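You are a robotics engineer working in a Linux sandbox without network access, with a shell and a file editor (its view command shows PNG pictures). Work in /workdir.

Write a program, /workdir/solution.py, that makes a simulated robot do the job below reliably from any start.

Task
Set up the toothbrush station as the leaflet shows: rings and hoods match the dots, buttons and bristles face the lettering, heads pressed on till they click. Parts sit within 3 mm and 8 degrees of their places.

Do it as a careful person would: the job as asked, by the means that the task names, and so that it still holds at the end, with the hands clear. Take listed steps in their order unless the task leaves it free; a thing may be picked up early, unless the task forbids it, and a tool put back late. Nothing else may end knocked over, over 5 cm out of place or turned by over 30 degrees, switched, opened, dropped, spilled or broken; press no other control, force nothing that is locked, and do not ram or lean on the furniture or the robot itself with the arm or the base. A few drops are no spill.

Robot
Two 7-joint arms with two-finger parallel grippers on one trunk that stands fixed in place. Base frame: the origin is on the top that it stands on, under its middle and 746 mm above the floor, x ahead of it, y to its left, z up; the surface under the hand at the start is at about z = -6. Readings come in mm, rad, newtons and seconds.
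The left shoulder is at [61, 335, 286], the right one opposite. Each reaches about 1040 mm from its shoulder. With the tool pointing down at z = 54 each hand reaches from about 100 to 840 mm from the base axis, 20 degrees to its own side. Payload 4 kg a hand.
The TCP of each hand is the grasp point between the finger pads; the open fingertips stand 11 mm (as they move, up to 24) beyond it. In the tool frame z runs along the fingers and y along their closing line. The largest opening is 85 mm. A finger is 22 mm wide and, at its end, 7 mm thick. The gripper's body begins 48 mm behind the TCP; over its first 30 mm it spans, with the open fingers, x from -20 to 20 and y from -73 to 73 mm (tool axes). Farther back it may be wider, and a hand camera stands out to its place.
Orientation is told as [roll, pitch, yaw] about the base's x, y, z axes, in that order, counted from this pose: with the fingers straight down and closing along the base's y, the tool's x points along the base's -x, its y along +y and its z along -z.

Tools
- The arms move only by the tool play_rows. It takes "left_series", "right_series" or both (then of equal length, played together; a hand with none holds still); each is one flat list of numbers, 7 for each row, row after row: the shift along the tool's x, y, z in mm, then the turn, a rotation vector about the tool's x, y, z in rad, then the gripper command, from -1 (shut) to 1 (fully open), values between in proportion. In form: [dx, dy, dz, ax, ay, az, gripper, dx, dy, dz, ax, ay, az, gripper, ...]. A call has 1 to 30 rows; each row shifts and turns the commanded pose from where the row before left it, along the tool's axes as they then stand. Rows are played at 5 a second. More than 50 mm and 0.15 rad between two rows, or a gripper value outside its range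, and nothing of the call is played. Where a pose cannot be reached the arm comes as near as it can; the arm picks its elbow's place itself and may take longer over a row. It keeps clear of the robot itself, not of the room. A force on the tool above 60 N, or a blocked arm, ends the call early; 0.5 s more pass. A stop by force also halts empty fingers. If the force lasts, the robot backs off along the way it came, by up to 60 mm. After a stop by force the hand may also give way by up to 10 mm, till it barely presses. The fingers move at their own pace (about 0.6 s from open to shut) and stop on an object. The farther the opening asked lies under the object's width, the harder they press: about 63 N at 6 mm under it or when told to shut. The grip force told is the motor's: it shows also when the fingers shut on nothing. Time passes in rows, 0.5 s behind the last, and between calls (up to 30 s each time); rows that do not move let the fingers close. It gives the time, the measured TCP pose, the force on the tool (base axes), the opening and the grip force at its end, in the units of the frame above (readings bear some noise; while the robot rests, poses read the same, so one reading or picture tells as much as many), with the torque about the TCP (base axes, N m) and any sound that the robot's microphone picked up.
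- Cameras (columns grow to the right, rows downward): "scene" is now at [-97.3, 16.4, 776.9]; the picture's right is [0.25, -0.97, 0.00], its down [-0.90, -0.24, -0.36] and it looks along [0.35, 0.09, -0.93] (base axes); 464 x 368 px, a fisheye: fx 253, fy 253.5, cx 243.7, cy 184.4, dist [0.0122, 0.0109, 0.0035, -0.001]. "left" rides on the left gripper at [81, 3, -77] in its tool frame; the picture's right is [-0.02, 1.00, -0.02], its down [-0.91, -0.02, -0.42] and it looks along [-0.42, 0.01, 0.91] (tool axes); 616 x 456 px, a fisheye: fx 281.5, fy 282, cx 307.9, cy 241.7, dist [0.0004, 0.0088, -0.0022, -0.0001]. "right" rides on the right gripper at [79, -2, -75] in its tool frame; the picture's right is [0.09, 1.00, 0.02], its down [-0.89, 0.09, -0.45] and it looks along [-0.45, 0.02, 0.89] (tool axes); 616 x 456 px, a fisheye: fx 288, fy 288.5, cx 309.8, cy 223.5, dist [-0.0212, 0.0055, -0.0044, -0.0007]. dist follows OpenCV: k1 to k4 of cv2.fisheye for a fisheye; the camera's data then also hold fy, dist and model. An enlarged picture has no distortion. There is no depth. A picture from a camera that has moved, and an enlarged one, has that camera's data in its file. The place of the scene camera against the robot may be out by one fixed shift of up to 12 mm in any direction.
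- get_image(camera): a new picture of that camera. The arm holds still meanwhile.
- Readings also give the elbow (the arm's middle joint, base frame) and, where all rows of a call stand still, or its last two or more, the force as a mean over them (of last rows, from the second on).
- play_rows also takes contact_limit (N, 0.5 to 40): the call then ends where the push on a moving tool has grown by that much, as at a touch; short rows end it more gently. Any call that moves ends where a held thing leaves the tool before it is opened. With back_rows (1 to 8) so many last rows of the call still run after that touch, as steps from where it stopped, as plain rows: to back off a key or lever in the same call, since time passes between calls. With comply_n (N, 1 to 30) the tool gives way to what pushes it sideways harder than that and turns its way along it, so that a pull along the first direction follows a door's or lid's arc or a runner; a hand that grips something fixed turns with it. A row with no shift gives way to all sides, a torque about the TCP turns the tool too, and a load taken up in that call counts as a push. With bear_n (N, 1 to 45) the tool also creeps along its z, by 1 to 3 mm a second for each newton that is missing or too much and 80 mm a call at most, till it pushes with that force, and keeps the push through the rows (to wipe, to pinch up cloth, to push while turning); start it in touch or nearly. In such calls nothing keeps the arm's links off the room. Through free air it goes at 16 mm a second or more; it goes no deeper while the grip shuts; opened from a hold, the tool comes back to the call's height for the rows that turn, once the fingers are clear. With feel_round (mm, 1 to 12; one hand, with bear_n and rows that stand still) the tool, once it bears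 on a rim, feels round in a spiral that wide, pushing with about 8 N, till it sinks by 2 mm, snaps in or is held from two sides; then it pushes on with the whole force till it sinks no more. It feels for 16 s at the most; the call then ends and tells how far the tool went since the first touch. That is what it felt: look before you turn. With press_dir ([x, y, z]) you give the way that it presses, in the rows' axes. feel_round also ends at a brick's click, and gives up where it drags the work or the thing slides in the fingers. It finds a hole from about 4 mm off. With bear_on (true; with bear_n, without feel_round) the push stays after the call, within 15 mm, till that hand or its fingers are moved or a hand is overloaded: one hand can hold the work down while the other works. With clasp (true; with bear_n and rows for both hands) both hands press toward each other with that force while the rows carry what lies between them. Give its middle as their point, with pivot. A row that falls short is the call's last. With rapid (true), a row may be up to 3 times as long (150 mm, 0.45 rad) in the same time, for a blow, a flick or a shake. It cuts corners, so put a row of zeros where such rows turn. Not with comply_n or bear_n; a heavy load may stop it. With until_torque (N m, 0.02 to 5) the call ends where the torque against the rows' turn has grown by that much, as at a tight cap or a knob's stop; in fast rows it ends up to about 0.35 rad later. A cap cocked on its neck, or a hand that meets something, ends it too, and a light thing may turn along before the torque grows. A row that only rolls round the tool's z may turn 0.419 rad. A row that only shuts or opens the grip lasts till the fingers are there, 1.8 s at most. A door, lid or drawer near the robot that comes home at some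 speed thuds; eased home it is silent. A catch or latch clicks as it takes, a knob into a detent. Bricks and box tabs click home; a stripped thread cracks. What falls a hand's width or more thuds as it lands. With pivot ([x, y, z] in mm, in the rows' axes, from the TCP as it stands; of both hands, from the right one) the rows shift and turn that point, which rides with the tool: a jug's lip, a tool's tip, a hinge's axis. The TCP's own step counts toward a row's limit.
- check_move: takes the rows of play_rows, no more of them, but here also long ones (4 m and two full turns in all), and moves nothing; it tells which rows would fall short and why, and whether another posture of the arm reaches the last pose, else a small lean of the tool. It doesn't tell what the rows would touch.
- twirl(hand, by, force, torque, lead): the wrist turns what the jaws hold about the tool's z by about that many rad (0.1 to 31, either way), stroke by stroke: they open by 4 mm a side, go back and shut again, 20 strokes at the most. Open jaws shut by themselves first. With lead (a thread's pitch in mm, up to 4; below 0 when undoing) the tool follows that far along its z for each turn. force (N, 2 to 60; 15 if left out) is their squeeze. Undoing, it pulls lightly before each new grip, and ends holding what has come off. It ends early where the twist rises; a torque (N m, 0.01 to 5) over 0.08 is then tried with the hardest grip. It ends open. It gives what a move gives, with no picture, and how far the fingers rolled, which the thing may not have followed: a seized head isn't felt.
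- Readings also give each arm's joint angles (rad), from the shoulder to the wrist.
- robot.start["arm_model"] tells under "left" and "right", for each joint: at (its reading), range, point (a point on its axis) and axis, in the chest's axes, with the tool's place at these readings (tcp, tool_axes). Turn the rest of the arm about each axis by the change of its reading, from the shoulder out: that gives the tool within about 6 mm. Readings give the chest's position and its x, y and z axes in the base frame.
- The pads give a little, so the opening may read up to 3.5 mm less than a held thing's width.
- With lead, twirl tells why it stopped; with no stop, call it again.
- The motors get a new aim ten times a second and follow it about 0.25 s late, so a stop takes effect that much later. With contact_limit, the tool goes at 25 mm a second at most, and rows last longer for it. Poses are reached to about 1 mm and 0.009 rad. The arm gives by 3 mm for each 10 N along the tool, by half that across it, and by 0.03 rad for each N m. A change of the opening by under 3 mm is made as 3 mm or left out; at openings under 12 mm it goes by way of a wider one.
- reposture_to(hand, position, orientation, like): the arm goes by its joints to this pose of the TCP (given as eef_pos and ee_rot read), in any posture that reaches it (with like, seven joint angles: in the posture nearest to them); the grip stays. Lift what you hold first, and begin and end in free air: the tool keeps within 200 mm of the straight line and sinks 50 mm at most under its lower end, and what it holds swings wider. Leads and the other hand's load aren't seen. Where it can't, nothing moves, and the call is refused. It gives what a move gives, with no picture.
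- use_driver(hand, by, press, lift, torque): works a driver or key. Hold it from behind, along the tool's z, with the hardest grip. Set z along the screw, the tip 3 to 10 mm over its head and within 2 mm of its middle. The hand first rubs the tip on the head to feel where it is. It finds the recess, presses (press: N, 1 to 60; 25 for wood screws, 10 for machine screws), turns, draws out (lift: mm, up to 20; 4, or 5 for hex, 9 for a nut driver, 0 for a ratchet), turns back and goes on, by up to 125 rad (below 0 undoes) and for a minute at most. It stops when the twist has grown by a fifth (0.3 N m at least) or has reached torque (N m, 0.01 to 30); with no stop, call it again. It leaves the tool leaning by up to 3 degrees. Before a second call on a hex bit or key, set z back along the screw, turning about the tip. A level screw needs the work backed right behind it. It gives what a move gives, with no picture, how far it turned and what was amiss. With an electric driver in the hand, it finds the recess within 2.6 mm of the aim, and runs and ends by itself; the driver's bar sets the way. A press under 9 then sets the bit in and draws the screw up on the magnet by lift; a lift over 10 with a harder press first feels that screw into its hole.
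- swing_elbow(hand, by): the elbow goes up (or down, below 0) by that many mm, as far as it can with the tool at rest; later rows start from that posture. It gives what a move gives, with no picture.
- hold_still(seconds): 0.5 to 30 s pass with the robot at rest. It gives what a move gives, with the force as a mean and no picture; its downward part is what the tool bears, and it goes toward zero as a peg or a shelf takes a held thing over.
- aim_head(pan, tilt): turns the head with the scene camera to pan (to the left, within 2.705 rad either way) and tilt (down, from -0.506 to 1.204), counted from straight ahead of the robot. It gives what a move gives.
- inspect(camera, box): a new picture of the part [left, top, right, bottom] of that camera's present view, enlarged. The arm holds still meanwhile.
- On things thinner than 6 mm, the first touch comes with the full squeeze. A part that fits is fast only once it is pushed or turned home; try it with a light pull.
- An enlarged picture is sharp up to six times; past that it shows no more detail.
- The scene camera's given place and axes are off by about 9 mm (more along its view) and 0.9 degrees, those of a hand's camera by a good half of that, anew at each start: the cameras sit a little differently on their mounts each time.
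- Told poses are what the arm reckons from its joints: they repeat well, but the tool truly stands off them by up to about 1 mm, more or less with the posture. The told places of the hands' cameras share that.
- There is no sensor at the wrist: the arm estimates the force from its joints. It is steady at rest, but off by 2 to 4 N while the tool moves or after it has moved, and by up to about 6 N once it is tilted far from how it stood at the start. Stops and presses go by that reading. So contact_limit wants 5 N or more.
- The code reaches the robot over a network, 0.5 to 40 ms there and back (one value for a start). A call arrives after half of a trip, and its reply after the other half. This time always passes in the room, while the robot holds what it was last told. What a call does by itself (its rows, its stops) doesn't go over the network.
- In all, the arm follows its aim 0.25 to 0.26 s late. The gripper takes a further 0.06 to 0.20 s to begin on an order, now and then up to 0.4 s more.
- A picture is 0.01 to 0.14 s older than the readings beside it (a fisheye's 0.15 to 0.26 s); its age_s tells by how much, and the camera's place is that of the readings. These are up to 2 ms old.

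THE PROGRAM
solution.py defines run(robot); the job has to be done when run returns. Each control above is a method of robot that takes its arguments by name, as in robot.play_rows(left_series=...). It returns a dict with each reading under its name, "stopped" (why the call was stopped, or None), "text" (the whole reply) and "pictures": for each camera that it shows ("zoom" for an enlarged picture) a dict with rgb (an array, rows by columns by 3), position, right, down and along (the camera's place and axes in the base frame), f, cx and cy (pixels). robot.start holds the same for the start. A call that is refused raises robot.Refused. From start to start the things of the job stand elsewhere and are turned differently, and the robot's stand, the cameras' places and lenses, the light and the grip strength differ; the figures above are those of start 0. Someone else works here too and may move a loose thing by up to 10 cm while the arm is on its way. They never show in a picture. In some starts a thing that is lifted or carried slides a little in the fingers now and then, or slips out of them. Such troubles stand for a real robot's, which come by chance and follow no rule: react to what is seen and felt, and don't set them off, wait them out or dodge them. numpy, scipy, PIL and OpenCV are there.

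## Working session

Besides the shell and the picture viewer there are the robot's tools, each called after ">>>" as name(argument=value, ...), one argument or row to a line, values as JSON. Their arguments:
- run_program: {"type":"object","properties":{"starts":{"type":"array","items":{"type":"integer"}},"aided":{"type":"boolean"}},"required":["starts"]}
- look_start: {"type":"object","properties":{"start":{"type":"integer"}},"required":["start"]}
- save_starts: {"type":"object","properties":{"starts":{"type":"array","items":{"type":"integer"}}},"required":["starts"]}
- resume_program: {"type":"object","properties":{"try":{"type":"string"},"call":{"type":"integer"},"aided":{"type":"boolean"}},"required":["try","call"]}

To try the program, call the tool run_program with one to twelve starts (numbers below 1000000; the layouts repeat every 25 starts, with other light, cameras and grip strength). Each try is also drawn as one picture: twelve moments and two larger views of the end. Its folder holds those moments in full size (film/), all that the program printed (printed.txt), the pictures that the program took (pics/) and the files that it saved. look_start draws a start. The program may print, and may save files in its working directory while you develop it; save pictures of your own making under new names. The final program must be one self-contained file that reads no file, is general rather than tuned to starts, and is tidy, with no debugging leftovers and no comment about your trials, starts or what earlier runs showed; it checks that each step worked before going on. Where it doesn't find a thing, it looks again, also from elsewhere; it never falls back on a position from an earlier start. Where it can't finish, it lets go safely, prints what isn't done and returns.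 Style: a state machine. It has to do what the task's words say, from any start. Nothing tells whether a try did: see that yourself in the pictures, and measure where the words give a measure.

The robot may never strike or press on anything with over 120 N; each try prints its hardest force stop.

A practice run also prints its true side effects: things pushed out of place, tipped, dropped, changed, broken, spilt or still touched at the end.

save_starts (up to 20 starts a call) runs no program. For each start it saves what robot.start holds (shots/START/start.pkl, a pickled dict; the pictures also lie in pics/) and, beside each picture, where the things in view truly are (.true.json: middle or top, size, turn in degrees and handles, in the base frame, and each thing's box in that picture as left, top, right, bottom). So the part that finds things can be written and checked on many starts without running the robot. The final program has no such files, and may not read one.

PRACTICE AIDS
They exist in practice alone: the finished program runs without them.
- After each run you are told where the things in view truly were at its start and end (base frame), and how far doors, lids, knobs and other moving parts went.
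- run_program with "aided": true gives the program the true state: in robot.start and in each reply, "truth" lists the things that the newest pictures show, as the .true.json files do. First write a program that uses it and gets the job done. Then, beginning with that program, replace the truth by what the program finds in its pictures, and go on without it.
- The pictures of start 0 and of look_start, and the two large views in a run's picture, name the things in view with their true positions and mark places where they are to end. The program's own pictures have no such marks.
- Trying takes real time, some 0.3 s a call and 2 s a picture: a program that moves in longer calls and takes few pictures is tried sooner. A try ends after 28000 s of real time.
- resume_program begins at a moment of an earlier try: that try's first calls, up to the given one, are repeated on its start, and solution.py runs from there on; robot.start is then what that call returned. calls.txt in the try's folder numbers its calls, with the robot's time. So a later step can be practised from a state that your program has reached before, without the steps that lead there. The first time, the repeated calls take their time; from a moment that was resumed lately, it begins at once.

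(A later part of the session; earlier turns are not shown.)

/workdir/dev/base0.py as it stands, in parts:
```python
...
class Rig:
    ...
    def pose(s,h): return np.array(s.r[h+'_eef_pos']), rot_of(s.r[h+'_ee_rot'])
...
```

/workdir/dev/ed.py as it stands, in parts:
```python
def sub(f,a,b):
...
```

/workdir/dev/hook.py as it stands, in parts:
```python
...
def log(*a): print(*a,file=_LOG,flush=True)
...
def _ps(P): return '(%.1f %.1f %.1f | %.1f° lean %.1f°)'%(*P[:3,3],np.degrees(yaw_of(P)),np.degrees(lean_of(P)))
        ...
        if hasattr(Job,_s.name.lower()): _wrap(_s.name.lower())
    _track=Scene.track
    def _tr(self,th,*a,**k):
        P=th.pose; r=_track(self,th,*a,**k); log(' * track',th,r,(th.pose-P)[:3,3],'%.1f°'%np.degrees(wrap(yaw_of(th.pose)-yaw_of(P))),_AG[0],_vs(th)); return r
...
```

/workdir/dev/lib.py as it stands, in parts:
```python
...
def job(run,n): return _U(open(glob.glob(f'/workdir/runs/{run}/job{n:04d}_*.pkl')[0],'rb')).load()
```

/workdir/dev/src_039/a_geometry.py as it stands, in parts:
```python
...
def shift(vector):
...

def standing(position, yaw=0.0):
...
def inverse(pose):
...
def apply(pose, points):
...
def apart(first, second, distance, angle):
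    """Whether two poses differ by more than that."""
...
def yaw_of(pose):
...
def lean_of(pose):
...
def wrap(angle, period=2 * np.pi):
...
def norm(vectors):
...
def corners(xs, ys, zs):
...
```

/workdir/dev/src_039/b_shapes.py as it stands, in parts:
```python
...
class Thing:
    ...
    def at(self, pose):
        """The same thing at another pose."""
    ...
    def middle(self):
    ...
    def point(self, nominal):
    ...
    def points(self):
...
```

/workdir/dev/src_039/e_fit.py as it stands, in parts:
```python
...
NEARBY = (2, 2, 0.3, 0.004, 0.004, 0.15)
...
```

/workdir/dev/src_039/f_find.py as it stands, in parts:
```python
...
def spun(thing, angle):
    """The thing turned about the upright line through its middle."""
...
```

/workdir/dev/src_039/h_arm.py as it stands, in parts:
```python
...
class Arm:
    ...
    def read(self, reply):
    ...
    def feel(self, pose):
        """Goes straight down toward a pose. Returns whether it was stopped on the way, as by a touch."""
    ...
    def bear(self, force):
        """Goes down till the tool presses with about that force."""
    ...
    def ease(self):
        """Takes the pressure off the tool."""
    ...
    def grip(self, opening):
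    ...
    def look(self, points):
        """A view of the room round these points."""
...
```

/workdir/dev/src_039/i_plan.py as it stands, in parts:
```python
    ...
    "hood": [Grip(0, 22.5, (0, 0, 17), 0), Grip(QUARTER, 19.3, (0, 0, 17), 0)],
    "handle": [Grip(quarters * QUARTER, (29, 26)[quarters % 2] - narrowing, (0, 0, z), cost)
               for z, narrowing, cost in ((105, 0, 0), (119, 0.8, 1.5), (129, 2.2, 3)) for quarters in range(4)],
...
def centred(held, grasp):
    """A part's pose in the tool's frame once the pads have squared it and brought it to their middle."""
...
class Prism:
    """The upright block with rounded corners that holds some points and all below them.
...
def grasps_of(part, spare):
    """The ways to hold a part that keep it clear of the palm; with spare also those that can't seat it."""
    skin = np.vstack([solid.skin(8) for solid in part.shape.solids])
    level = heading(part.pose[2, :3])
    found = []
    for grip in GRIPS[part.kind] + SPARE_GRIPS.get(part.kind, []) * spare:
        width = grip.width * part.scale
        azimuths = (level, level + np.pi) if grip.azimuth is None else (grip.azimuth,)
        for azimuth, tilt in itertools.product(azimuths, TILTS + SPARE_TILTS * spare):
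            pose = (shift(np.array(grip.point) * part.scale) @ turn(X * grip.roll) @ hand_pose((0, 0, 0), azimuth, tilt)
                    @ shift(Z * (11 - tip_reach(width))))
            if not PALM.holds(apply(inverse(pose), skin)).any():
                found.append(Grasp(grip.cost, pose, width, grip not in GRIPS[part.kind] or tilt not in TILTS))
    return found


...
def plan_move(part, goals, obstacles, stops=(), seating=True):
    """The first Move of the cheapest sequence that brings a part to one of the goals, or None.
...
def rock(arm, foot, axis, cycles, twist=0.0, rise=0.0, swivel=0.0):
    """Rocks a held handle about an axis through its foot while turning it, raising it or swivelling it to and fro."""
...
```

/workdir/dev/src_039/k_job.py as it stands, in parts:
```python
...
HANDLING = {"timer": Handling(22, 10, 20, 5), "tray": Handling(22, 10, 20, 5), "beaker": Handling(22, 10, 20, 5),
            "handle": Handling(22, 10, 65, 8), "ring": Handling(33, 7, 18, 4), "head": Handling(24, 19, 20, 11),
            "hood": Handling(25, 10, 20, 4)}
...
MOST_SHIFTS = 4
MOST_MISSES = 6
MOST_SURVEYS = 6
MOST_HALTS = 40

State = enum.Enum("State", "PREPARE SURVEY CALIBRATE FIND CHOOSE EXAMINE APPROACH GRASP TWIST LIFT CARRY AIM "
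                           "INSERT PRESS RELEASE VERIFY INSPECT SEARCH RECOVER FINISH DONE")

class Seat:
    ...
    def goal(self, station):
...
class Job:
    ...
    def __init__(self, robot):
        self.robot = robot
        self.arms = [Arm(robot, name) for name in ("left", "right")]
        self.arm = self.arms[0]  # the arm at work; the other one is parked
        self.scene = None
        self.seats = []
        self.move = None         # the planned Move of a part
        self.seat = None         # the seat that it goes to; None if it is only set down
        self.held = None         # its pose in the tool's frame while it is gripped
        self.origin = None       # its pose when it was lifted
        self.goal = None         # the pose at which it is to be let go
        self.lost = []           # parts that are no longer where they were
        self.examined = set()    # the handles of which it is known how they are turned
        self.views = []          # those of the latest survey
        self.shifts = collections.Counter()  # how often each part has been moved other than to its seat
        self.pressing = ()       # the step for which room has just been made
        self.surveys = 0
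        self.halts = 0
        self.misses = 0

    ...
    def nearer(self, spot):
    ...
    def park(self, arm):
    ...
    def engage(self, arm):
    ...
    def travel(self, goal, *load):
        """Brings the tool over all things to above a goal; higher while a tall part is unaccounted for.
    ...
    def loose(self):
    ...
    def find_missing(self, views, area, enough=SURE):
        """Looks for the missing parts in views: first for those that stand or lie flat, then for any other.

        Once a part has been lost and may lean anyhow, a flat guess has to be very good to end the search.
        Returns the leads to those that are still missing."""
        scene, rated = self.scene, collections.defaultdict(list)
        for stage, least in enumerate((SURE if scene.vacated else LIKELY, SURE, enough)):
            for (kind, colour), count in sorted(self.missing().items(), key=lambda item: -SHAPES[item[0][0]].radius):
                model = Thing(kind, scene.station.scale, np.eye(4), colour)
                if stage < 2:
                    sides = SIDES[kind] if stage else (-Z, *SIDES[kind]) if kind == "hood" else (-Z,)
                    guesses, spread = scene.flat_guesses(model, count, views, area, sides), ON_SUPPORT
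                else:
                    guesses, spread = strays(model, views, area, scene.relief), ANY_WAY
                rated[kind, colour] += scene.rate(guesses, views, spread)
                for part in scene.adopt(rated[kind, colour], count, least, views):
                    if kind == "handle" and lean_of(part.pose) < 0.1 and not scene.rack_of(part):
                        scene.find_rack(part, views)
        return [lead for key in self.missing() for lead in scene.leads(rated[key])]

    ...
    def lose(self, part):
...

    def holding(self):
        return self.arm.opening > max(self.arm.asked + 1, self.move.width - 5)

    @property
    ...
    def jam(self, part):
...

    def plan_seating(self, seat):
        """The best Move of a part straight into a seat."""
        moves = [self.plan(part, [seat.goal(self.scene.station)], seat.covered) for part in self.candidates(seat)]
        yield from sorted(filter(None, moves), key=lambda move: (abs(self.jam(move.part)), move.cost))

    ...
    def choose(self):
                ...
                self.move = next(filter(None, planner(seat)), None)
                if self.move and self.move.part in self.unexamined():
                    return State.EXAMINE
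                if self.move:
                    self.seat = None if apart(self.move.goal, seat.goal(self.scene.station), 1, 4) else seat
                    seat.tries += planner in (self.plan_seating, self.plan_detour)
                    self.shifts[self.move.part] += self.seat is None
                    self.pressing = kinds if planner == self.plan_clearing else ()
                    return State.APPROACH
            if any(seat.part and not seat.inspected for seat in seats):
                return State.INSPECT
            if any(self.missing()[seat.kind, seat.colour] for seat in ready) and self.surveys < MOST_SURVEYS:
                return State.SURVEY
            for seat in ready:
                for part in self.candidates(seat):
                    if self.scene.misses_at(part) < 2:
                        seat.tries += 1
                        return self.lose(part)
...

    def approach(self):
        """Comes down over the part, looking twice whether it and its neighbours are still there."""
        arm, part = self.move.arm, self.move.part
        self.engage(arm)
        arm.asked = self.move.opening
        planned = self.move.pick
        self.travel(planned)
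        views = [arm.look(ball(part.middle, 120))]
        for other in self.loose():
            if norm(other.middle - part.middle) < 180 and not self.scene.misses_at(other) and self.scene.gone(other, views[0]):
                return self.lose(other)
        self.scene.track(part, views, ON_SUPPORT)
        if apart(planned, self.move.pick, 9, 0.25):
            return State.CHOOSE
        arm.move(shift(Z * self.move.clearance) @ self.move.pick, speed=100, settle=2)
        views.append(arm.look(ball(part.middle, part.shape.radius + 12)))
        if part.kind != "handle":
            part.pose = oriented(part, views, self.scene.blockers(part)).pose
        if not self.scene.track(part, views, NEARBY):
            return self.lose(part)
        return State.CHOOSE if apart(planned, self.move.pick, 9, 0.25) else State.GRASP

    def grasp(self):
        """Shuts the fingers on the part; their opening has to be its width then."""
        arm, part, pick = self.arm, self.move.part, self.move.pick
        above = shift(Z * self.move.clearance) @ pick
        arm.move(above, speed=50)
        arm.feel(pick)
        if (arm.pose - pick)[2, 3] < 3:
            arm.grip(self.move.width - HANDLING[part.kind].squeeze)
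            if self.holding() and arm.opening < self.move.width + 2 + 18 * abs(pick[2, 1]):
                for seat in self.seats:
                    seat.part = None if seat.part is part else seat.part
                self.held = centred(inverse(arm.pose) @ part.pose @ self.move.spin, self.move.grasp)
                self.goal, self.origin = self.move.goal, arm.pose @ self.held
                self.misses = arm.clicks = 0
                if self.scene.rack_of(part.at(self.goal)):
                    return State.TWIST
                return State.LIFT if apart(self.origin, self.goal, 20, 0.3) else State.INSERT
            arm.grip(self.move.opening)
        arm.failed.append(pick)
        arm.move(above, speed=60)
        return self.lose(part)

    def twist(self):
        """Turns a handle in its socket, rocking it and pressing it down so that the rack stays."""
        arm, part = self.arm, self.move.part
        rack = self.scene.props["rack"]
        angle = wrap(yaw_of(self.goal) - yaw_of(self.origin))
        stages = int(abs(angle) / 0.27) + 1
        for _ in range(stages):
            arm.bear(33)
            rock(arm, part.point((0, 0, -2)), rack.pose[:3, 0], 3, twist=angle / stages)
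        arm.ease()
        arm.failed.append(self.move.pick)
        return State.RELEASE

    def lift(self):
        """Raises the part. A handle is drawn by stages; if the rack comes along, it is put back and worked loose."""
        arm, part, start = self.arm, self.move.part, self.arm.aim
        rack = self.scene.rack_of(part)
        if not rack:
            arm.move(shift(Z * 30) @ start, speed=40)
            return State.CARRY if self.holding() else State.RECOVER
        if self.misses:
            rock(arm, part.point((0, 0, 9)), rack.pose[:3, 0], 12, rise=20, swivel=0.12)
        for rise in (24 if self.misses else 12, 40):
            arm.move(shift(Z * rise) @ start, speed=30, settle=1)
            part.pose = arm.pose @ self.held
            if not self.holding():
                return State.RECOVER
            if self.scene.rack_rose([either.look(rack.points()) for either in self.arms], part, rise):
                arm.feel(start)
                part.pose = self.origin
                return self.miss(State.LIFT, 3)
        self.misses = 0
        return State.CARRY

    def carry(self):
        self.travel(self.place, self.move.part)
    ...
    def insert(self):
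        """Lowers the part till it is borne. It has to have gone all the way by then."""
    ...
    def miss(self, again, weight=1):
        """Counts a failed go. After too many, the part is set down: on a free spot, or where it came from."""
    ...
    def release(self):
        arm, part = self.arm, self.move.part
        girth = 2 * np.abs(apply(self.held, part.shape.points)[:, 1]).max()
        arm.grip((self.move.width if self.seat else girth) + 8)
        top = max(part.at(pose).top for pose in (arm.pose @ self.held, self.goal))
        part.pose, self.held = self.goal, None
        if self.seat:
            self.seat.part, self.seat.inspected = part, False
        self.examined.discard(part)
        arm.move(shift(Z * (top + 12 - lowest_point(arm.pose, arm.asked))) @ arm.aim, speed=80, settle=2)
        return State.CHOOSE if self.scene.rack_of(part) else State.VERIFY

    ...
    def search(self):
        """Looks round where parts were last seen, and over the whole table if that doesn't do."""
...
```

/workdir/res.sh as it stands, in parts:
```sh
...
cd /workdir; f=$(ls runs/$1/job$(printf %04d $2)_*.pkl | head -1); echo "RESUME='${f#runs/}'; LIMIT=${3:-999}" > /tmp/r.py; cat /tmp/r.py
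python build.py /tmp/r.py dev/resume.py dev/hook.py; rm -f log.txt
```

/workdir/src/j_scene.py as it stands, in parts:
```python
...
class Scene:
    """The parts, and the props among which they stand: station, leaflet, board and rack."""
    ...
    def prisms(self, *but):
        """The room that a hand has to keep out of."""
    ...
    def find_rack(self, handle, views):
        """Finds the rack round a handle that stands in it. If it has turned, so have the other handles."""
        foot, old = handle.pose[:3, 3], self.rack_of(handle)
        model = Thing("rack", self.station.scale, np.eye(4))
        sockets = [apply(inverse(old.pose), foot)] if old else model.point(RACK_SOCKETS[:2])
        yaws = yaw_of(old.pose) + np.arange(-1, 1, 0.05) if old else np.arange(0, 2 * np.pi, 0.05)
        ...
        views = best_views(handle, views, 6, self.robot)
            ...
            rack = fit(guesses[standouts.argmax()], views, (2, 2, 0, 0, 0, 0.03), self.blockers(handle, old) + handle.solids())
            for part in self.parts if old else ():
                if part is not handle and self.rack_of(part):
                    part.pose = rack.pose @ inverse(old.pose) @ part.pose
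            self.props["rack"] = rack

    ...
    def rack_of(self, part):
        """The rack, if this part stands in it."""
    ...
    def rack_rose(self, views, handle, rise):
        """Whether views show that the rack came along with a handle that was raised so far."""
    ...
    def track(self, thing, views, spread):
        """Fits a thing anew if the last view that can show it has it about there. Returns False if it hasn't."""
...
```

>>> resume_program(
  try="039_start37",
  call=155,
  aided=true,
)

```text
start 37: the program ran to its end; ended at 294 s after 26 calls; force stops 0; side effects: tb handle3 is still touched; picture: runs/044_start37/film.png
truly, at the start (base frame, mm): toothbrush handle middle [230.0, 492.0, 83.0], turned 90.0 degrees; red ring middle [568.0, -167.0, -2.0], turned 98.0 degrees; red hood middle [165.0, 16.0, 8.0], turned 50.0 degrees; toothbrush handle middle [250.0, 437.0, 83.0], turned 55.0 degrees; yellow ring middle [223.0, -312.0, -2.0], turned -38.0 degrees; yellow hood middle [488.0, -165.0, 8.0], turned 105.0 degrees; toothbrush handle middle [270.0, 383.0, 83.0], turned -63.0 degrees; green ring middle [176.0, -321.0, -2.0], turned -63.0 degrees; green hood middle [175.0, -222.0, 8.0], turned -167.0 degrees; toothbrush handle middle [290.0, 328.0, 83.0], turned 53.0 degrees; blue ring middle [409.0, 43.0, -2.0], turned 127.0 degrees; blue hood middle [155.0, -64.0, 8.0], turned -99.0 degrees; rinsing beaker middle [406.0, 374.0, 34.0], turned 20.0 degrees; rinsing beaker middle [503.0, 476.0, 34.0], turned 159.0 degrees; floss tray middle [518.0, -253.0, 11.0], turned -60.0 degrees; sand timer middle [137.0, 430.0, 31.0], turned -119.0 degrees
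truly, at the end (base frame, mm): toothbrush handle middle [218.0, 483.0, 83.0], turned 97.0 degrees; red ring middle [568.0, -167.0, -2.0], turned 98.0 degrees; red hood middle [165.0, 16.0, 8.0], turned 50.0 degrees; toothbrush handle middle [244.0, 431.0, 83.0], turned 59.0 degrees; yellow ring middle [223.0, -312.0, -2.0], turned -38.0 degrees; yellow hood middle [488.0, -165.0, 8.0], turned 105.0 degrees; toothbrush handle middle [270.0, 379.0, 83.0], turned -56.0 degrees; green ring middle [176.0, -321.0, -2.0], turned -63.0 degrees; green hood middle [175.0, -222.0, 8.0], turned -167.0 degrees; toothbrush handle middle [292.0, 325.0, 83.0], turned 67.0 degrees; blue ring middle [409.0, 43.0, -2.0], turned 127.0 degrees; blue hood middle [155.0, -64.0, 8.0], turned -99.0 degrees; rinsing beaker middle [406.0, 374.0, 34.0], turned 20.0 degrees; rinsing beaker middle [503.0, 476.0, 34.0], turned 159.0 degrees; floss tray middle [263.0, 114.0, 23.0], turned 86.0 degrees; sand timer middle [137.0, 430.0, 31.0], turned -119.0 degrees
palm hand 143 z 118.8 o 44.3 [-0.1, 1.4, 1.4] [-0.26, -0.02, -0.03] handle 53 rack 110.1
rock 0.06 hand 145 z 118.4 o 26.6 [-5.6, -1.6, 30.9] [-0.02, -0.25, -0.31] handle 55 rack 110.7
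rock 0.06 hand 148 z 118.3 o 26.6 [-4.1, -1.3, 41.6] [-0.12, 0.15, -0.52] handle 57 rack 111.1
rock 0.06 hand 150 z 118.4 o 26.6 [-2.5, -0.2, 38.6] [-0.01, 0.1, -0.66] handle 60 rack 112.5
halt
rock 0.12 hand 152 z 118.4 o 26.6 [1.0, 7.5, 45.2] [-0.07, 1.2, -0.45] handle 62 rack 112.2
halt
rock 0.12 hand 152 z 118.4 o 26.6 [-0.6, 5.4, 40.8] [0.01, 0.94, -0.57] handle 62 rack 112.9
halt
rock 0.12 hand 153 z 118.5 o 26.6 [-1.2, 4.7, 42.3] [-0.22, 0.84, -0.58] handle 63 rack 113.6
halt
rock 0.12 hand 155 z 118.6 o 26.6 [-1.8, 1.7, 36.6] [-0.41, 0.7, -0.36] handle 65 rack 114.1
halt
rock 0.12 hand 156 z 118.6 o 26.6 [0.0, 1.9, 32.7] [-1.14, 0.61, -0.48] handle 66 rack 114.4
halt
rock 0.12 hand 157 z 118.6 o 26.6 [1.2, 3.0, 34.2] [0.88, 1.2, -0.01] handle 67 rack 115.1
```

```bash
cd /workdir && grep -n "def spun" -A4 src/*.py && python - <<'EOF'
import sys; sys.path.insert(0,'dev')
from ed import *
K='src/k_job.py'
sub(K,'''CHOOSE EXAMINE APPROACH GRASP TWIST LIFT CARRY AIM "
                           "INSERT''','''CHOOSE EXAMINE WRENCH APPROACH GRASP TWIST LIFT CARRY "
                           "AIM INSERT''')
sub(K,'''        self.seat = None         # the seat''','''        self.pair = None         # Moves of both hands that are made in its stead
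        self.seat = None         # the seat''')
sub(K,'''    def plan_seating(self, seat):''','''    def plan_pair(self, part):
        """Moves for both hands, each keeping to its side, that free this handle and a second one in the rack; or None."""
        scene, rack, options = self.scene, self.scene.rack_of(part), []
        for other in self.loose():
            if other.kind == part.kind and scene.rack_of(other) and norm(other.middle - part.middle) > 80:
                between = standing((part.middle + other.middle) / 2, yaw_of(rack.pose))
                walls = [*scene.walls, Prism(apply(between, corners((-12, 12), (-200, 200), [800])))]
                options.append([plan_move(handle, [spun(handle, self.jam(handle)).pose], {arm: scene.prisms(handle) + walls})
                                for arm, handle in zip(self.arms, sorted((part, other), key=lambda one: -one.middle[1]))])
        return min(filter(all, options), default=None,
                   key=lambda moves: sum(move.cost - 8 * bool(self.jam(move.part)) for move in moves))

    def plan_seating(self, seat):''')
sub(K,'''                    return State.APPROACH
''','''                    self.pair = self.scene.rack_of(self.move.part.at(self.move.goal)) and self.plan_pair(self.move.part)
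                    return State.WRENCH if self.pair else State.APPROACH
''')
sub(K,'''    def approach(self):''','''    def wrench(self):
        """Each hand takes a handle of the rack and bears on it, so that the rack stays while the handles are turned free."""
        self.engage(self.nearer(self.scene.props["rack"].middle))
        moves = sorted(self.pair, key=lambda move: move.arm is not self.arm)
        with contextlib.ExitStack() as afterwards:
            for move in moves:
                arm = self.arm = move.arm
                afterwards.callback(self.let_go, move)
                arm.asked = move.opening
                self.travel(move.pick)
                arm.move(shift(Z * move.clearance) @ move.pick, speed=100, settle=2)
                if not self.scene.track(move.part, [arm.look(move.part.points())], NEARBY) or not self.seize(move):
                    return State.EXAMINE
            for move in moves:
                self.turn_free(move, self.arms)
        return State.EXAMINE

    def approach(self):''')
sub(K,'''        arm, part, pick = self.arm, self.move.part, self.move.pick
        above = shift(Z * self.move.clearance) @ pick
        arm.move(above, speed=50)
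        arm.feel(pick)
        if (arm.pose - pick)[2, 3] < 3:
            arm.grip(self.move.width - HANDLING[part.kind].squeeze)
            if self.holding() and arm.opening < self.move.width + 2 + 18 * abs(pick[2, 1]):
                for seat in self.seats:
                    seat.part = None if seat.part is part else seat.part
                self.held = centred(inverse(arm.pose) @ part.pose @ self.move.spin, self.move.grasp)
                self.goal, self.origin = self.move.goal, arm.pose @ self.held
                self.misses = arm.clicks = 0
                if self.scene.rack_of(part.at(self.goal)):
                    return State.TWIST
                return State.LIFT if apart(self.origin, self.goal, 20, 0.3) else State.INSERT
            arm.grip(self.move.opening)
        arm.failed.append(pick)
        arm.move(above, speed=60)
        return self.lose(part)
''','''        arm, part = self.arm, self.move.part
        if not self.seize(self.move):
            return self.lose(part)
        for seat in self.seats:
            seat.part = None if seat.part is part else seat.part
        self.held = centred(inverse(arm.pose) @ part.pose @ self.move.spin, self.move.grasp)
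        self.goal, self.origin = self.move.goal, arm.pose @ self.held
        self.misses = arm.clicks = 0
        if self.scene.rack_of(part.at(self.goal)):
            return State.TWIST
        return State.LIFT if apart(self.origin, self.goal, 20, 0.3) else State.INSERT
''')
sub(K,'''        """Shuts the fingers on the part; their opening has to be its width then."""
        arm, part = self.arm''','''        arm, part = self.arm''')
between(K,'''    def twist(self):''','''    def lift(self):''','''    def twist(self):
        """Turns a handle free with one hand."""
        self.turn_free(self.move, [self.arm])
        self.arm.ease()
        self.arm.failed.append(self.move.pick)
        return State.RELEASE

''')
sub(K,'''        return State.CHOOSE if self.scene.rack_of(part) else State.VERIFY''','''        return State.EXAMINE if part.kind == "handle" and self.scene.rack_of(part) else State.VERIFY''')
sub(K,'''    def holding(self):
        return self.arm.opening > max(self.arm.asked + 1, self.move.width - 5)
''','''    # -------- holding

    def holding(self, move=None):
        return self.arm.opening > max(self.arm.asked + 1, (move or self.move).width - 5)

    def seize(self, move):
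        """Comes down on a part and shuts the fingers. Unless their opening is its width then, they draw back."""
        arm, pick = self.arm, move.pick
        above = shift(Z * move.clearance) @ pick
        arm.move(above, speed=50)
        arm.feel(pick)
        if (arm.pose - pick)[2, 3] < 3:
            arm.grip(move.width - HANDLING[move.part.kind].squeeze)
            if self.holding(move) and arm.opening < move.width + 2 + 18 * abs(pick[2, 1]):
                return True
            arm.grip(move.opening)
        arm.failed.append(pick)
        arm.move(above, speed=60)
        return False

    def turn_free(self, move, arms):
        """Turns a handle in its socket by stages, rocking it while these hands press the rack down."""
        angle = self.jam(move.part)
        stages = int(np.ceil(abs(angle) / 0.27))
        for _ in range(stages):
            for arm in arms:
                arm.bear(33 if arm is not move.arm or len(arms) == 1 else 12)
            rock(move.arm, move.part.point((0, 0, 4)), self.scene.props["rack"].pose[:3, 0], 3, twist=angle / stages)

    def let_go(self, move):
        """Takes a hand off a handle in the rack. That has to be examined anew then."""
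        arm = self.arm = move.arm
        self.examined.discard(move.part)
        arm.ease()
        arm.grip(max(move.opening, arm.opening + 7))
        self.park(arm)
''')
sub('src/i_plan.py','(29, 26)[quarters % 2] - narrowing, (0, 0, z), cost)','(29, 26)[quarters % 2] - narrowing, (0, 0, z), cost + (1, 0)[quarters % 2])')
EOF
cd dev && cat > t48.py <<'EOF'
from t39 import *
for run in sys.argv[1:]:
    fs=sorted(glob.glob(f'/workdir/runs/{run}/job*APPROACH*'))
    for f in fs:
        j=job(run,int(f.split('job')[-1][:4]))
        if j.examined: break
    H=sorted([p for p in j.loose() if p.kind=='handle'],key=lambda p:p.middle[1]); out=[]
    for p in H:
        if not j.jam(p): continue
        t=time.time(); P=j.plan_pair(p)
        out.append('%d(%.0f°):'%(H.index(p),np.degrees(j.jam(p)))+(' '.join('%d:%.0f/%.1f/w%.0f'%(H.index(m.part),m.cost-5,np.pi-lean_of(m.pick),m.width/p.scale) for m in P)+' d%.0f'%min(norm(a[:3,3]-a[:3,2]*330-b[:3,3]+b[:3,2]*330) for a in (P[0].pick,P[0].goal@P[0].grasp) for b in (P[1].pick,P[1].goal@P[1].grasp)) if P else 'NONE'))
    print(run[9:],H[0].middle[:2].round(),' | '.join(out),flush=True)
EOF
(python t48.py 038_start10 038_start11 038_start12 037_start50 037_start52 036_start54 036_start57 > /tmp/d1.txt 2>&1 & python t48.py 038_start13 038_start14 037_start55 037_start59 037_start78 037_start81 036_start51 036_start58 > /tmp/d2.txt 2>&1; wait); cat /tmp/d1.txt /tmp/d2.txt
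```

```text
src/f_find.py:21:def spun(thing, angle):
src/f_find.py-22-    """The thing turned about the upright line through its middle."""
src/f_find.py-23-    return thing.at(standing(thing.middle, angle) @ shift(-thing.middle) @ thing.pose)
src/f_find.py-24-
src/f_find.py-25-
10 [197. 126.] 0(-32°):NONE | 1(-11°):NONE | 3(33°):NONE
11 [207. 274.] 0(-34°):NONE | 2(-14°):NONE | 3(-59°):NONE
12 [289. 329.] 0(58°):3:4/0.0/w29 0:7/0.5/w29 d303 | 2(56°):NONE | 3(21°):3:4/0.0/w29 0:7/0.5/w29 d303
50 [173. 189.] 0(33°):NONE | 2(34°):NONE | 3(59°):NONE
52 [272. 130.] 0(53°):2:8/0.2/w25 0:10/0.5/w29 d324 | 2(35°):2:8/0.2/w25 0:10/0.5/w29 d324
54 [123.  63.] 0(-35°):NONE | 2(22°):NONE
57 [180. 195.] 1(-31°):NONE | 2(-52°):NONE | 3(-20°):NONE
13 [350. 359.] 2(59°):NONE | 3(16°):3:4/0.0/w26 0:7/0.5/w29 d325
14 [327. 286.] 0(9°):3:8/0.0/w29 0:6/0.5/w26 d328 | 1(-10°):NONE | 2(27°):2:10/0.2/w25 0:6/0.5/w26 d353 | 3(-33°):3:8/0.0/w29 0:6/0.5/w26 d328
55 [283. 287.] 1(18°):NONE | 2(-32°):NONE | 3(-18°):3:7/0.0/w29 0:5/0.5/w26 d327
59 [257. 290.] 0(11°):3:11/0.0/w27 0:5/0.5/w26 d340 | 2(30°):NONE
78 [242. 194.] 0(11°):3:6/0.2/w26 0:8/0.5/w24 d403 | 1(-15°):NONE
81 [164. 176.] 0(59°):NONE | 3(-35°):NONE
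51 [297.  92.] 2(56°):NONE
58 [270. 261.] 0(-15°):3:5/0.0/w29 0:5/0.5/w26 d323 | 2(-7°):NONE | 3(34°):3:5/0.0/w29 0:5/0.5/w26 d323
```

```bash
cd /workdir/dev && cat > t49.py <<'EOF'
from t39 import *
W=float(sys.argv[1])
for run in sys.argv[2:]:
    fs=sorted(glob.glob(f'/workdir/runs/{run}/job*APPROACH*'))
    for f in fs:
        j=job(run,int(f.split('job')[-1][:4]))
        if j.examined: break
    H=sorted([p for p in j.loose() if p.kind=='handle'],key=lambda p:p.middle[1]); out=[]; S=j.scene; rack=S.props['rack']
    for l,r in ((2,0),(3,0),(3,1)):
        between = standing((H[l].middle + H[r].middle) / 2, yaw_of(rack.pose))
        wall=[Prism(apply(between, corners((-W, W), (-200, 200), [800])))]
        o=''
        for arm,h in zip(j.arms,(H[l],H[r])):
            for w in (wall,[]):
                m=plan_move(h,[spun(h,j.jam(h)).pose],{arm:S.prisms(h)+w}); o+=(' '+arm.name[0] if w else '/')+('%.0f'%(m.cost-5) if m else '-')
        out.append('%d%d'%(l,r)+o)
    print(run[9:],H[0].middle[:2].round(),' | '.join(out),flush=True)
EOF
(python t49.py 5 038_start10 038_start11 038_start12 037_start50 037_start52 036_start54 036_start57 > /tmp/d1.txt 2>&1 & python t49.py 5 038_start13 038_start14 037_start55 037_start59 037_start78 037_start81 036_start51 036_start58 > /tmp/d2.txt 2>&1; wait); cat /tmp/d1.txt /tmp/d2.txt
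```

```text
10 [197. 126.] 20 l-/11 r6/3 | 30 l-/- r5/3 | 31 l-/- r8/3
11 [207. 274.] 20 l11/11 r8/6 | 30 l12/10 r6/6 | 31 l-/10 r12/6
12 [289. 329.] 20 l-/7 r7/7 | 30 l4/4 r7/7 | 31 l-/4 r12/11
50 [173. 189.] 20 l-/- r-/4 | 30 l-/11 r11/4 | 31 l-/11 r10/5
52 [272. 130.] 20 l6/3 r8/5 | 30 l4/4 r7/5 | 31 l5/4 r9/5
54 [123.  63.] 20 l-/7 r7/4 | 30 l-/9 r6/4 | 31 l-/9 r8/5
57 [180. 195.] 20 l-/13 r9/4 | 30 l-/10 r6/4 | 31 l-/10 r14/7
13 [350. 359.] 20 l-/7 r7/7 | 30 l2/2 r7/7 | 31 l-/2 r11/11
14 [327. 286.] 20 l8/6 r6/6 | 30 l7/7 r6/6 | 31 l-/7 r9/9
55 [283. 287.] 20 l-/9 r6/5 | 30 l6/6 r5/5 | 31 l-/6 r12/8
59 [257. 290.] 20 l-/- r6/5 | 30 l11/10 r5/5 | 31 l-/10 r11/8
78 [242. 194.] 20 l7/7 r13/3 | 30 l6/6 r8/3 | 31 l6/6 r-/5
81 [164. 176.] 20 l-/13 r-/6 | 30 l-/9 r-/6 | 31 l-/9 r9/5
51 [297.  92.] 20 l-/6 r7/4 | 30 l4/4 r6/4 | 31 l5/4 r8/3
58 [270. 261.] 20 l5/4 r14/4 | 30 l3/3 r5/4 | 31 l-/3 r11/7
```

```bash
cd /workdir && cp src/k_job.py dev/k_job_twohands.py && cp dev/src_039/k_job.py src/k_job.py && python - <<'EOF'
import sys; sys.path.insert(0,'dev')
from ed import *
K='src/k_job.py'
between(K,'''    def twist(self):''','''    def lift(self):''','''    def twist(self):
        """Turns a handle in its socket by stages, rocking it and pressing it down. A rack that goes along is turned back."""
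        arm, part, props = self.arm, self.move.part, self.scene.props
        rack, foot = props["rack"], part.point((0, 0, 9))
        arm.failed.append(self.move.pick)
        for _ in range(MOST_STAGES):
            now = arm.pose @ self.held
            angle = wrap(yaw_of(self.goal) - yaw_of(now))
            if abs(angle) < 0.03 or (self.goal - now)[2, 3] > 30:
                break
            arm.bear(36)
            rock(arm, foot, rack.pose[:3, 0], 3, twist=angle / np.ceil(abs(angle) / 0.25))
            arm.ease()
            self.scene.find_rack(part, [either.look(rack.points()) for either in self.arms])
            strayed = wrap(yaw_of(props["rack"].pose) - yaw_of(rack.pose))
            if 0.04 < strayed * np.sign(angle) < 0.35:
                arm.move(standing(foot, -strayed) @ shift(-foot) @ arm.aim, turn_speed=0.3)
        return State.RELEASE

''')
sub(K,'''MOST_MISSES = 6
''','''MOST_MISSES = 6
MOST_STAGES = 12
''')
sub(K,'''        return State.CHOOSE if self.scene.rack_of(part) else State.VERIFY''','''        return State.EXAMINE if part.kind == "handle" and self.scene.rack_of(part) else State.VERIFY''')
sub('src/i_plan.py','cost + (1, 0)[quarters % 2])','cost + (1.5, 0)[quarters % 2])')
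s=open('dev/hook.py').read()
if 'find_rack' not in s:
    s=s.replace("    _track=Scene.track\n","""    _fr=Scene.find_rack
    def _fr2(self,*a):
        o=self.props.get('rack'); _fr(self,*a); n=self.props.get('rack'); log(' * rack',n and _ps(n.pose),'SAME' if n is o else '')
    Scene.find_rack=_fr2
    _track=Scene.track
""")
    open('dev/hook.py','w').write(s)
EOF
./res.sh 039_start37 146 7
```

```text
RESUME='039_start37/job0146_APPROACH.pkl'; LIMIT=7
```

>>> resume_program(
  try="039_start37",
  call=146,
)

```text
start 37: the program ran to its end; ended at 845 s after 400 calls; force stops 0; side effects: the hand isn't clear of tb cup0; picture: runs/045_start37/film.png
truly, at the start (base frame, mm): toothbrush handle middle [230.0, 492.0, 83.0], turned 90.0 degrees; red ring middle [568.0, -167.0, -2.0], turned 98.0 degrees; red hood middle [165.0, 16.0, 8.0], turned 50.0 degrees; toothbrush handle middle [250.0, 437.0, 83.0], turned 55.0 degrees; yellow ring middle [223.0, -312.0, -2.0], turned -38.0 degrees; yellow hood middle [488.0, -165.0, 8.0], turned 105.0 degrees; toothbrush handle middle [270.0, 383.0, 83.0], turned -63.0 degrees; green ring middle [176.0, -321.0, -2.0], turned -63.0 degrees; green hood middle [175.0, -222.0, 8.0], turned -167.0 degrees; toothbrush handle middle [290.0, 328.0, 83.0], turned 53.0 degrees; blue ring middle [409.0, 43.0, -2.0], turned 127.0 degrees; blue hood middle [155.0, -64.0, 8.0], turned -99.0 degrees; rinsing beaker middle [406.0, 374.0, 34.0], turned 20.0 degrees; rinsing beaker middle [503.0, 476.0, 34.0], turned 159.0 degrees; floss tray middle [518.0, -253.0, 11.0], turned -60.0 degrees; sand timer middle [137.0, 430.0, 31.0], turned -119.0 degrees
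truly, at the end (base frame, mm): toothbrush handle middle [216.0, 486.0, 83.0], turned 117.0 degrees; red ring middle [568.0, -167.0, -2.0], turned 98.0 degrees; red hood middle [165.0, 16.0, 8.0], turned 50.0 degrees; toothbrush handle middle [151.0, 139.0, 77.0], turned 29.0 degrees; yellow ring middle [223.0, -312.0, -2.0], turned -38.0 degrees; yellow hood middle [488.0, -165.0, 8.0], turned 105.0 degrees; toothbrush handle middle [268.0, 384.0, 83.0], turned -56.0 degrees; green ring middle [176.0, -321.0, -2.0], turned -63.0 degrees; green hood middle [175.0, -222.0, 8.0], turned -167.0 degrees; toothbrush handle middle [296.0, 333.0, 83.0], turned 27.0 degrees; blue ring middle [409.0, 43.0, -2.0], turned 127.0 degrees; blue hood middle [155.0, -64.0, 8.0], turned -99.0 degrees; rinsing beaker middle [289.0, -59.0, 46.0], turned -58.0 degrees; rinsing beaker middle [503.0, 476.0, 34.0], turned 159.0 degrees; floss tray middle [263.0, 114.0, 23.0], turned 86.0 degrees; sand timer middle [255.0, 8.0, 43.0], turned -78.0 degrees
```

```bash
cd /workdir && cat > tw.sh <<'EOF'
#!/bin/bash
python - $1 <<'PY'
import re,sys
st=''
for l in open('/workdir/runs/%s/log.txt'%sys.argv[1]):
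    if l.startswith('>>'): st=l.split()[1]
    if l.startswith('==') and 'handle' in l: print('\n'+re.sub(r' +',' ',l.split(' cpu')[0]),end='\n   ')
    if l.startswith('!!'): print(l.strip()[:100],end=' ')
    m=re.search(r'play 24 .*?\[.*?, .*?, (.*?)\] \[.*?, .*?, (.*?)\] F \[.*?, .*?, (.*?)\] Tz (\S+) o (\S+)',l)
    if m and st=='TWIST': print('[z%.0f %.0f° F%.0f T%s o%s'%(float(m[1]),float(m[2])*57.3,float(m[3]),m[4],m[5]),end=' ')
    if l.startswith(' * rack'): print('r'+l.split('| ')[1].split('°')[0]+('SAME' if 'SAME' in l else '')+']',end=' ')
    if l.startswith(' * examine'): print('ex',l.split('| ')[1].split('°')[0],end=' ')
PY
EOF
chmod +x tw.sh; ./tw.sh $(ls runs | tail -1)
```

```text
[z132 -115° F19 T-0.4 o29.2 r112.3] [z127 -103° F20 T-0.3 o31.0 r116.6] [z122 -96° F18 T-0.43 o31.7 r119.9] [z118 -94° F25 T-0.58 o31.7 r118.6] [z118 -92° F33 T-0.7 o31.7 r119.1] [z118 -90° F33 T-0.77 o31.7 r120.3] [z118 -90° F33 T-0.8 o31.7 r120.1] [z118 -90° F32 T-0.6 o32.0 r120.2] [z118 -90° F30 T-0.68 o32.0 r120.8] [z118 -90° F36 T-0.85 o32.0 r119.4] [z118 -89° F29 T-0.66 o32.0 r120.5] [z118 -89° F29 T-0.68 o32.0 r120.1] r112.9] ex 54.6 
== #256 handle TWIST left cost 8.8 tilt 0.25 0.25 w 27.0 41 grasp [ 0. -3.17 121.48] (289.1 328.0 -0.7 | 54.6° lean 0.0°)
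   [z116 135° F23 T0.46 o27.4 r108.9] [z112 125° F23 T0.13 o27.7 r105.1] [z109 121° F21 T-0.06 o26.6 r109.2] [z108 111° F30 T0.15 o26.6 r111.2] r111.4] ex 21.4 
== #317 handle TWIST left cost 11.2 tilt 0.00 0.00 w 29.3 43 grasp [ 0. 0. 136.25] (221.4 489.3 -0.7 | 92.3° lean 0.0°)
   [z135 -77° F29 T-0.1 o28.4 r111.9] [z134 -67° F29 T-0.14 o28.8 r112.1] r112.5] ex 113.7 
== #361 handle TWIST left cost 13.5 tilt 0.25 0.25 w 24.7 39 grasp [ 0. -3.2 146.54] (240.8 434.0 -0.7 | 58.0° lean 0.0°)
   [z143 157° F21 T-0.49 o24.8 r114.7] [z140 168° F27 T-0.78 o25.9 r118.5] [z138 177° F28 T0.0 o26.3 r122.8] [z136 180° F27 T-0.09 o25.2 r117.3] [z135 -175° F29 T-0.01 o25.6 r116.2] [z134 -167° F29 T-0.16 o25.6 r116.2] [z133 -163° F32 T-0.13 o25.6 r116.2] [z132 -155° F28 T-0.12 o25.9 r116.2] [z132 -156° F28 T0.01 o25.9 r116.4] [z130 -156° F28 T-0.1 o25.9 r116.3] [z130 -155° F29 T-0.03 o26.3 r116.4] [z129 -155° F30 T-0.13 o26.3 r116.5] r116.6] ex 110.8 
== #474 handle DETOUR !! left cost 14.8 tilt 0.25 0.25 w 24.7 32 grasp [ 0. -3.2 146.54] (240.7 434.0 -0.8 | 110.8° lean 0.0°)
   
```

```bash
cd /workdir && python - <<'EOF'
import sys; sys.path.insert(0,'dev')
from ed import *
K='src/k_job.py'
between(K,'''    def twist(self):''','''    def lift(self):''','''    def twist(self):
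        """Turns a handle in its socket by stages, rocking it and pressing it down, for as long as the grip is good.

        A rack that goes along is turned back, which it does easily with the pressure off."""
        arm, part, props = self.arm, self.move.part, self.scene.props
        rack, foot = props["rack"], part.point((0, 0, 9))
        arm.failed.append(self.move.pick)
        for _ in range(MOST_STAGES):
            angle = wrap(yaw_of(self.goal) - yaw_of(arm.pose @ self.held))
            stages = int(abs(angle) / 0.25) + 1
            arm.bear(36)
            rock(arm, foot, rack.pose[:3, 0], 3, twist=angle / stages)
            arm.ease()
            self.scene.find_rack(part, [either.look(rack.points()) for either in self.arms])
            strayed = wrap(yaw_of(props["rack"].pose) - yaw_of(rack.pose))
            went_along = 0.05 < strayed * np.sign(angle) < 0.4
            if went_along:
                arm.move(standing(foot, -strayed) @ shift(-foot) @ arm.aim, turn_speed=0.3)
            if stages == 1 and not went_along or (self.place - arm.pose)[2, 3] > 28 or arm.opening > 30 * part.scale:
                break
        return State.RELEASE

''')
EOF
grep -n "def find_missing" -A24 src/k_job.py | tail -9; git -C /workdir status 2>/dev/null | head -1; diff <(cat dev/src_039/*.py) <(cat src/*.py) | grep -c '^[<>]'
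```

```text
203-                    if kind == "handle" and lean_of(part.pose) < 0.1 and not scene.rack_of(part):
204-                        scene.find_rack(part, views)
205-        return [lead for key in self.missing() for lead in scene.leads(rated[key])]
206-
207-    def look_near(self, thing, enough):
208-        """If the like of a thing is missing, looks round its place from close by. Returns further leads."""
209-        if not self.missing()[thing.kind, thing.colour]:
210-            return []
211-        spot = thing.middle * (1, 1, 0)
46
```

```bash
cd /workdir && python - <<'EOF'
import sys; sys.path.insert(0,'dev')
from ed import *
K='src/k_job.py'
sub(K,'''            if self.scene.rack_rose([either.look(rack.points()) for either in self.arms], part, rise):
''','''            views = [either.look(rack.points()) for either in self.arms]
            if self.scene.rack_rose(views, part, rise):
''')
sub(K,'''                return self.miss(State.LIFT, 3)
        self.misses = 0
''','''                return self.miss(State.LIFT, 3)
        if self.misses:
            self.scene.find_rack(part.at(self.origin), views)
        self.misses = 0
''')
sub(K,'''                    if kind == "handle" and lean_of(part.pose) < 0.1 and not scene.rack_of(part):
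''','''                    may_be_racked = "rack" not in scene.props or part.bottom > scene.table + 3
                    if kind == "handle" and lean_of(part.pose) < 0.1 and may_be_racked and not scene.rack_of(part):
''')
sub('src/j_scene.py','''        """Finds the rack round a handle that stands in it. If it has turned, so have the other handles."""''',
'''        """Finds the rack round a handle that stands in it.

        If it has turned about that handle, so have the others; if it stands elsewhere, they have to be found anew."""''')
sub('src/j_scene.py','''            for part in self.parts if old else ():
                if part is not handle and self.rack_of(part):
                    part.pose = rack.pose @ inverse(old.pose) @ part.pose
''','''            for part in [part for part in self.parts if part is not handle and self.rack_of(part)]:
                if old:
                    part.pose = rack.pose @ inverse(old.pose) @ part.pose
                else:
                    self.parts.remove(part)
''')
EOF
./seg.sh 039_start37 1264 1600 130 | grep -v -E 'inspect|track handle True|examine' | sed -E 's/(#[0-9]+ )+(#[0-9]+)/\2/; s/ cpu.*//; s/grasp \[[^]]* ([0-9.]+) ?\]/z\1/'; ./calls.sh 039_start37 1313 1317 260 | grep '^   #'
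```

```text
== #1264 handle DETOUR !! right cost 28.5 tilt 0.5 0.5 w 30.1 44 z102.7 (170.2 143.4 6.8 | 147.7° lean 90.0°) cp
#1277  * aim handle foot [-0.0 -0.6 -0.0] rot [ 0.1 -0.1 -0.2] [0.8 0.7] goal [0. 0. 0.]
 * insert handle [-0.5 -0.3 0.4] RELEASE clicks 0
== #1306 handle right cost 17.6 tilt 0.9 0.6 w 27.8 42 z144.1 (232.9 -139.8 7.0 | -87.5° lean 90.0°)
!! EXC lift #1316 Halted ['stops so far: 1, the hardest at 98 N', 'stopped in row 4 (right hand): the held thing left the tool; th
!! recover -> SEARCH #1318 handle ['handle']
#1333 !! found handle (252.8 -126.1 6.9 | -82.2° lean 90.0°) 
== #1356 handle DETOUR !! right cost 27.2 tilt 0.5 0.5 w 30.1 44 z102.7 (252.8 -126.2 7.0 | -82.3° lean 90.0°) cp
#1371  * aim handle foot [ 0.6 -0.0 0.2] rot [ 0.2 -0.3 -0.0] [0.8 0.7] goal [0. 0. 0.]
 * insert handle [-0.6 0.5 0.4] RELEASE clicks 0
== #1400 handle right cost 17.6 tilt 0.9 0.6 w 27.8 42 z144.1 (232.3 -138.8 7.0 | -87.1° lean 90.0°)
!! EXC lift #1410 Halted ['stops so far: 1, the hardest at 98 N', 'stopped in row 4 (right hand): the held thing left the tool; th
!! recover -> SEARCH #1412 handle ['handle']
#1427 !! found handle (249.5 -143.2 7.0 | 87.1° lean 90.0°) 
== #1450 handle right cost 17.6 tilt 0.9 0.6 w 27.8 42 z144.1 (249.6 -143.4 7.0 | 87.0° lean 90.0°)
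!! EXC lift #1460 Halted ['stops so far: 1, the hardest at 98 N', 'stopped in row 4 (right hand): the held thing left the tool; th
!! recover -> SEARCH #1462 handle ['handle']
#1477 !! found handle (267.6 -138.8 7.0 | -90.0° lean 90.0°) 
== #1500 handle right cost 19.0 tilt 0.9 0.6 w 27.8 42 z144.1 (267.7 -138.8 7.0 | -90.1° lean 90.0°)
!! EXC lift #1510 Halted ['stops so far: 1, the hardest at 98 N', 'stopped in row 4 (right hand): the held thing left the tool; th
!! recover -> SEARCH #1512 handle ['handle']
#1527 !! found handle (279.0 -117.9 7.0 | -86.7° lean 90.0°) 
== #1549 handle DETOUR !! right cost 25.1 tilt 0.2 0.2 w 30.1 44 z105.6 (279.0 -118.1 7.0 | 93.2° lean 90.0°) c
#1564  * aim handle foot [-0.0 0.2 -0.3] rot [0.3 0.1 0.3] [0.9 0.8] goal [0. 0. 0.]
 * insert handle [0.7 2.0 0.6 ] RELEASE clicks 0
== #1596 handle DETOUR !! right cost 21.8 tilt 0.7 0.8 w 30.1 44 z117.8 (490.1 -341.7 7.0 | -6.2° lean 89.9°) cp
   #1313 2623.5 play 1  r [86.0, -141.3, 61.2] [0.012, -0.918, -0.007] F [0.3, -0.3, 3.1] Tz 0.16 o 42.1 0.3 q [2.4, 0.9, -0.0, 2.4, 0.8, 0.9, -0.1]  ['stops so far: 1, the hardest at 98 N']
   #1314 2625.4 play 7 {'contact_limit': 8} r [86.0, -141.6, 27.5] [0.012, -0.918, -0.007] F [0.4, -0.7, 4.0] Tz 0.11 o 42.1 0.1 q [2.4, 1.0, 0.0, 2.4, 0.8, 0.8, -0.2]  ['stops so far: 1, the hardest at 98 N']
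   #1315 2626.5 play 1  r [85.9, -141.5, 27.5] [0.012, -0.918, -0.007] F [0.7, -0.8, 4.2] Tz 0.11 o 24.8 36.8 q [2.4, 1.0, 0.0, 2.4, 0.8, 0.8, -0.2]  ['stops so far: 1, the hardest at 98 N']
   #1316 2627.6 play 4  r [86.9, -141.4, 50.1] [0.012, -0.914, -0.007] F [0.1, -1.3, 0.7] Tz 0.01 o 20.2 0.2 q [2.4, 0.9, -0.0, 2.4, 0.8, 0.8, -0.1] stopped in row 4 (right hand): the held thing left the tool; the commanded pose is now the measured one ['stops
   #1317 2628.3 play 1  r [86.6, -141.2, 50.0] [0.012, -0.916, -0.007] F [-0.6, -1.1, 1.0] Tz 0.02 o 20.2 0.0 q [2.4, 0.9, -0.0, 2.4, 0.8, 0.8, -0.1]  ['stops so far: 1, the hardest at 98 N']
```

```bash
cd /workdir && grep -h -E '^== .* handle .*lean (8|9)[0-9]\.' -A60 runs/0[23]*/log.txt | grep -E '^(== .* handle .*lean (8|9)[0-9]\.|!! EXC (lift|carry)| \* aim handle)' | sed -E 's/^== #[0-9]+ handle +(DETOUR)?.*tilt ([0-9.]+) ([0-9.]+) w ([0-9.]+) .*grasp \[[^]]* ([0-9.]+) *\].*/\n\1 t\2 w\4 z\5/; s/^!! EXC (lift|carry).*/ LOST/; s/^ \* aim handle.*rot (\[[^]]*\]).*/ \1/; s/ +/ /g' | tr -d '\n' | sed 's/DETOUR/D/g; s/\] */]; /g' | cut -c1-2500; python - <<'EOF'
import sys; sys.path.insert(0,'dev')
from ed import *
sub('src/i_plan.py','''        width = grip.width * part.scale
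''','''        if grip.point[2] > 125 and lean_of(part.pose) > 0.6:
            continue  # a lying handle would slip out of a grip on its tapered end
        width = grip.width * part.scale
''')
EOF
```

```text
 t0.71 w26.0 z131.53D t0.33 w29.9 z70.3D t0.33 w26.8 z108.14 t0.72 w26.0 z131.53 t0.72 w26.0 z131.53D t0.53 w29.2 z99.18 [-0.19 -0.1 0.29]; t0.77 w29.2 z114.38 [0.18 1.64 0.69]; D t0.01 w28.1 z101.84D t0.01 w28.1 z101.84D t0.01 w28.1 z63.04 [ 0.04 -0.26 -0.17]; D t0.77 w24.1 z106.55 [0.18 0.42 1.24]; D t0.01 w27.5 z23.73 [ 0.08 -0.25 -0.17]; t0.77 w27.5 z108.56 [ 0.31 0.75 -0.33]; D t0.33 w29.2 z68.81 [0.21 0.14 0.07]; t0.92 w29.2 z115.79 LOST LOST [-0.36 1.36 -0.82]; D t0.27 w29.2 z28.56 [ 0.28 -0.05 -0.34]; D t0.77 w29.2 z114.54 [0. 0.69 0.01]; D t0.27 w26.9 z93.96 [ 0.27 -0.62 0.61]; t0.77 w24.9 z128.83 [-0.17 0.35 0.14]; D t0.77 w27.5 z32.64D t0.79 w27.5 z108.56 [-0.21 -1.08 -1.18]; D t0.70 w28.8 z133.56D t0.78 w27.6 z133.74 [ 0.97 -0.07 -0.82]; D t0.52 w30.2 z17.45D t0.52 w27.4 z17.11 [-0.15 -1.49 -1.52]; D t0.77 w27.4 z108.26 [0.38 0.06 1.04]; D t0.78 w27.4 z90.38 t0.92 w23.4 z120.96 t0.92 w23.4 z120.96D t0.03 w24.2 z60.41 [ 0.55 -0.59 0.02]; t0.92 w23.4 z120.96 [-0.42 0.46 -0.11]; D t0.77 w33.0 z117.4D t0.77 w33.0 z34.18D t0.77 w33.0 z75.79D t0.77 w33.0 z117.4D t0.77 w33.0 z34.18D t0.77 w33.0 z75.79D t0.31 w31.8 z101.83D t0.53 w30.1 z102.72 [ 0.17 -0.14 -0.28]; t0.92 w27.8 z144.15 LOSTD t0.53 w30.1 z102.72 [ 0.28 -0.35 -0.02]; t0.92 w27.8 z144.15 LOST t0.92 w27.8 z144.15 LOST t0.92 w27.8 z144.15 LOSTD t0.28 w30.1 z105.6 [0.39 0.18 0.38]; D t0.77 w30.1 z117.83 [ 0.2 0.18 -0.36]; 
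```

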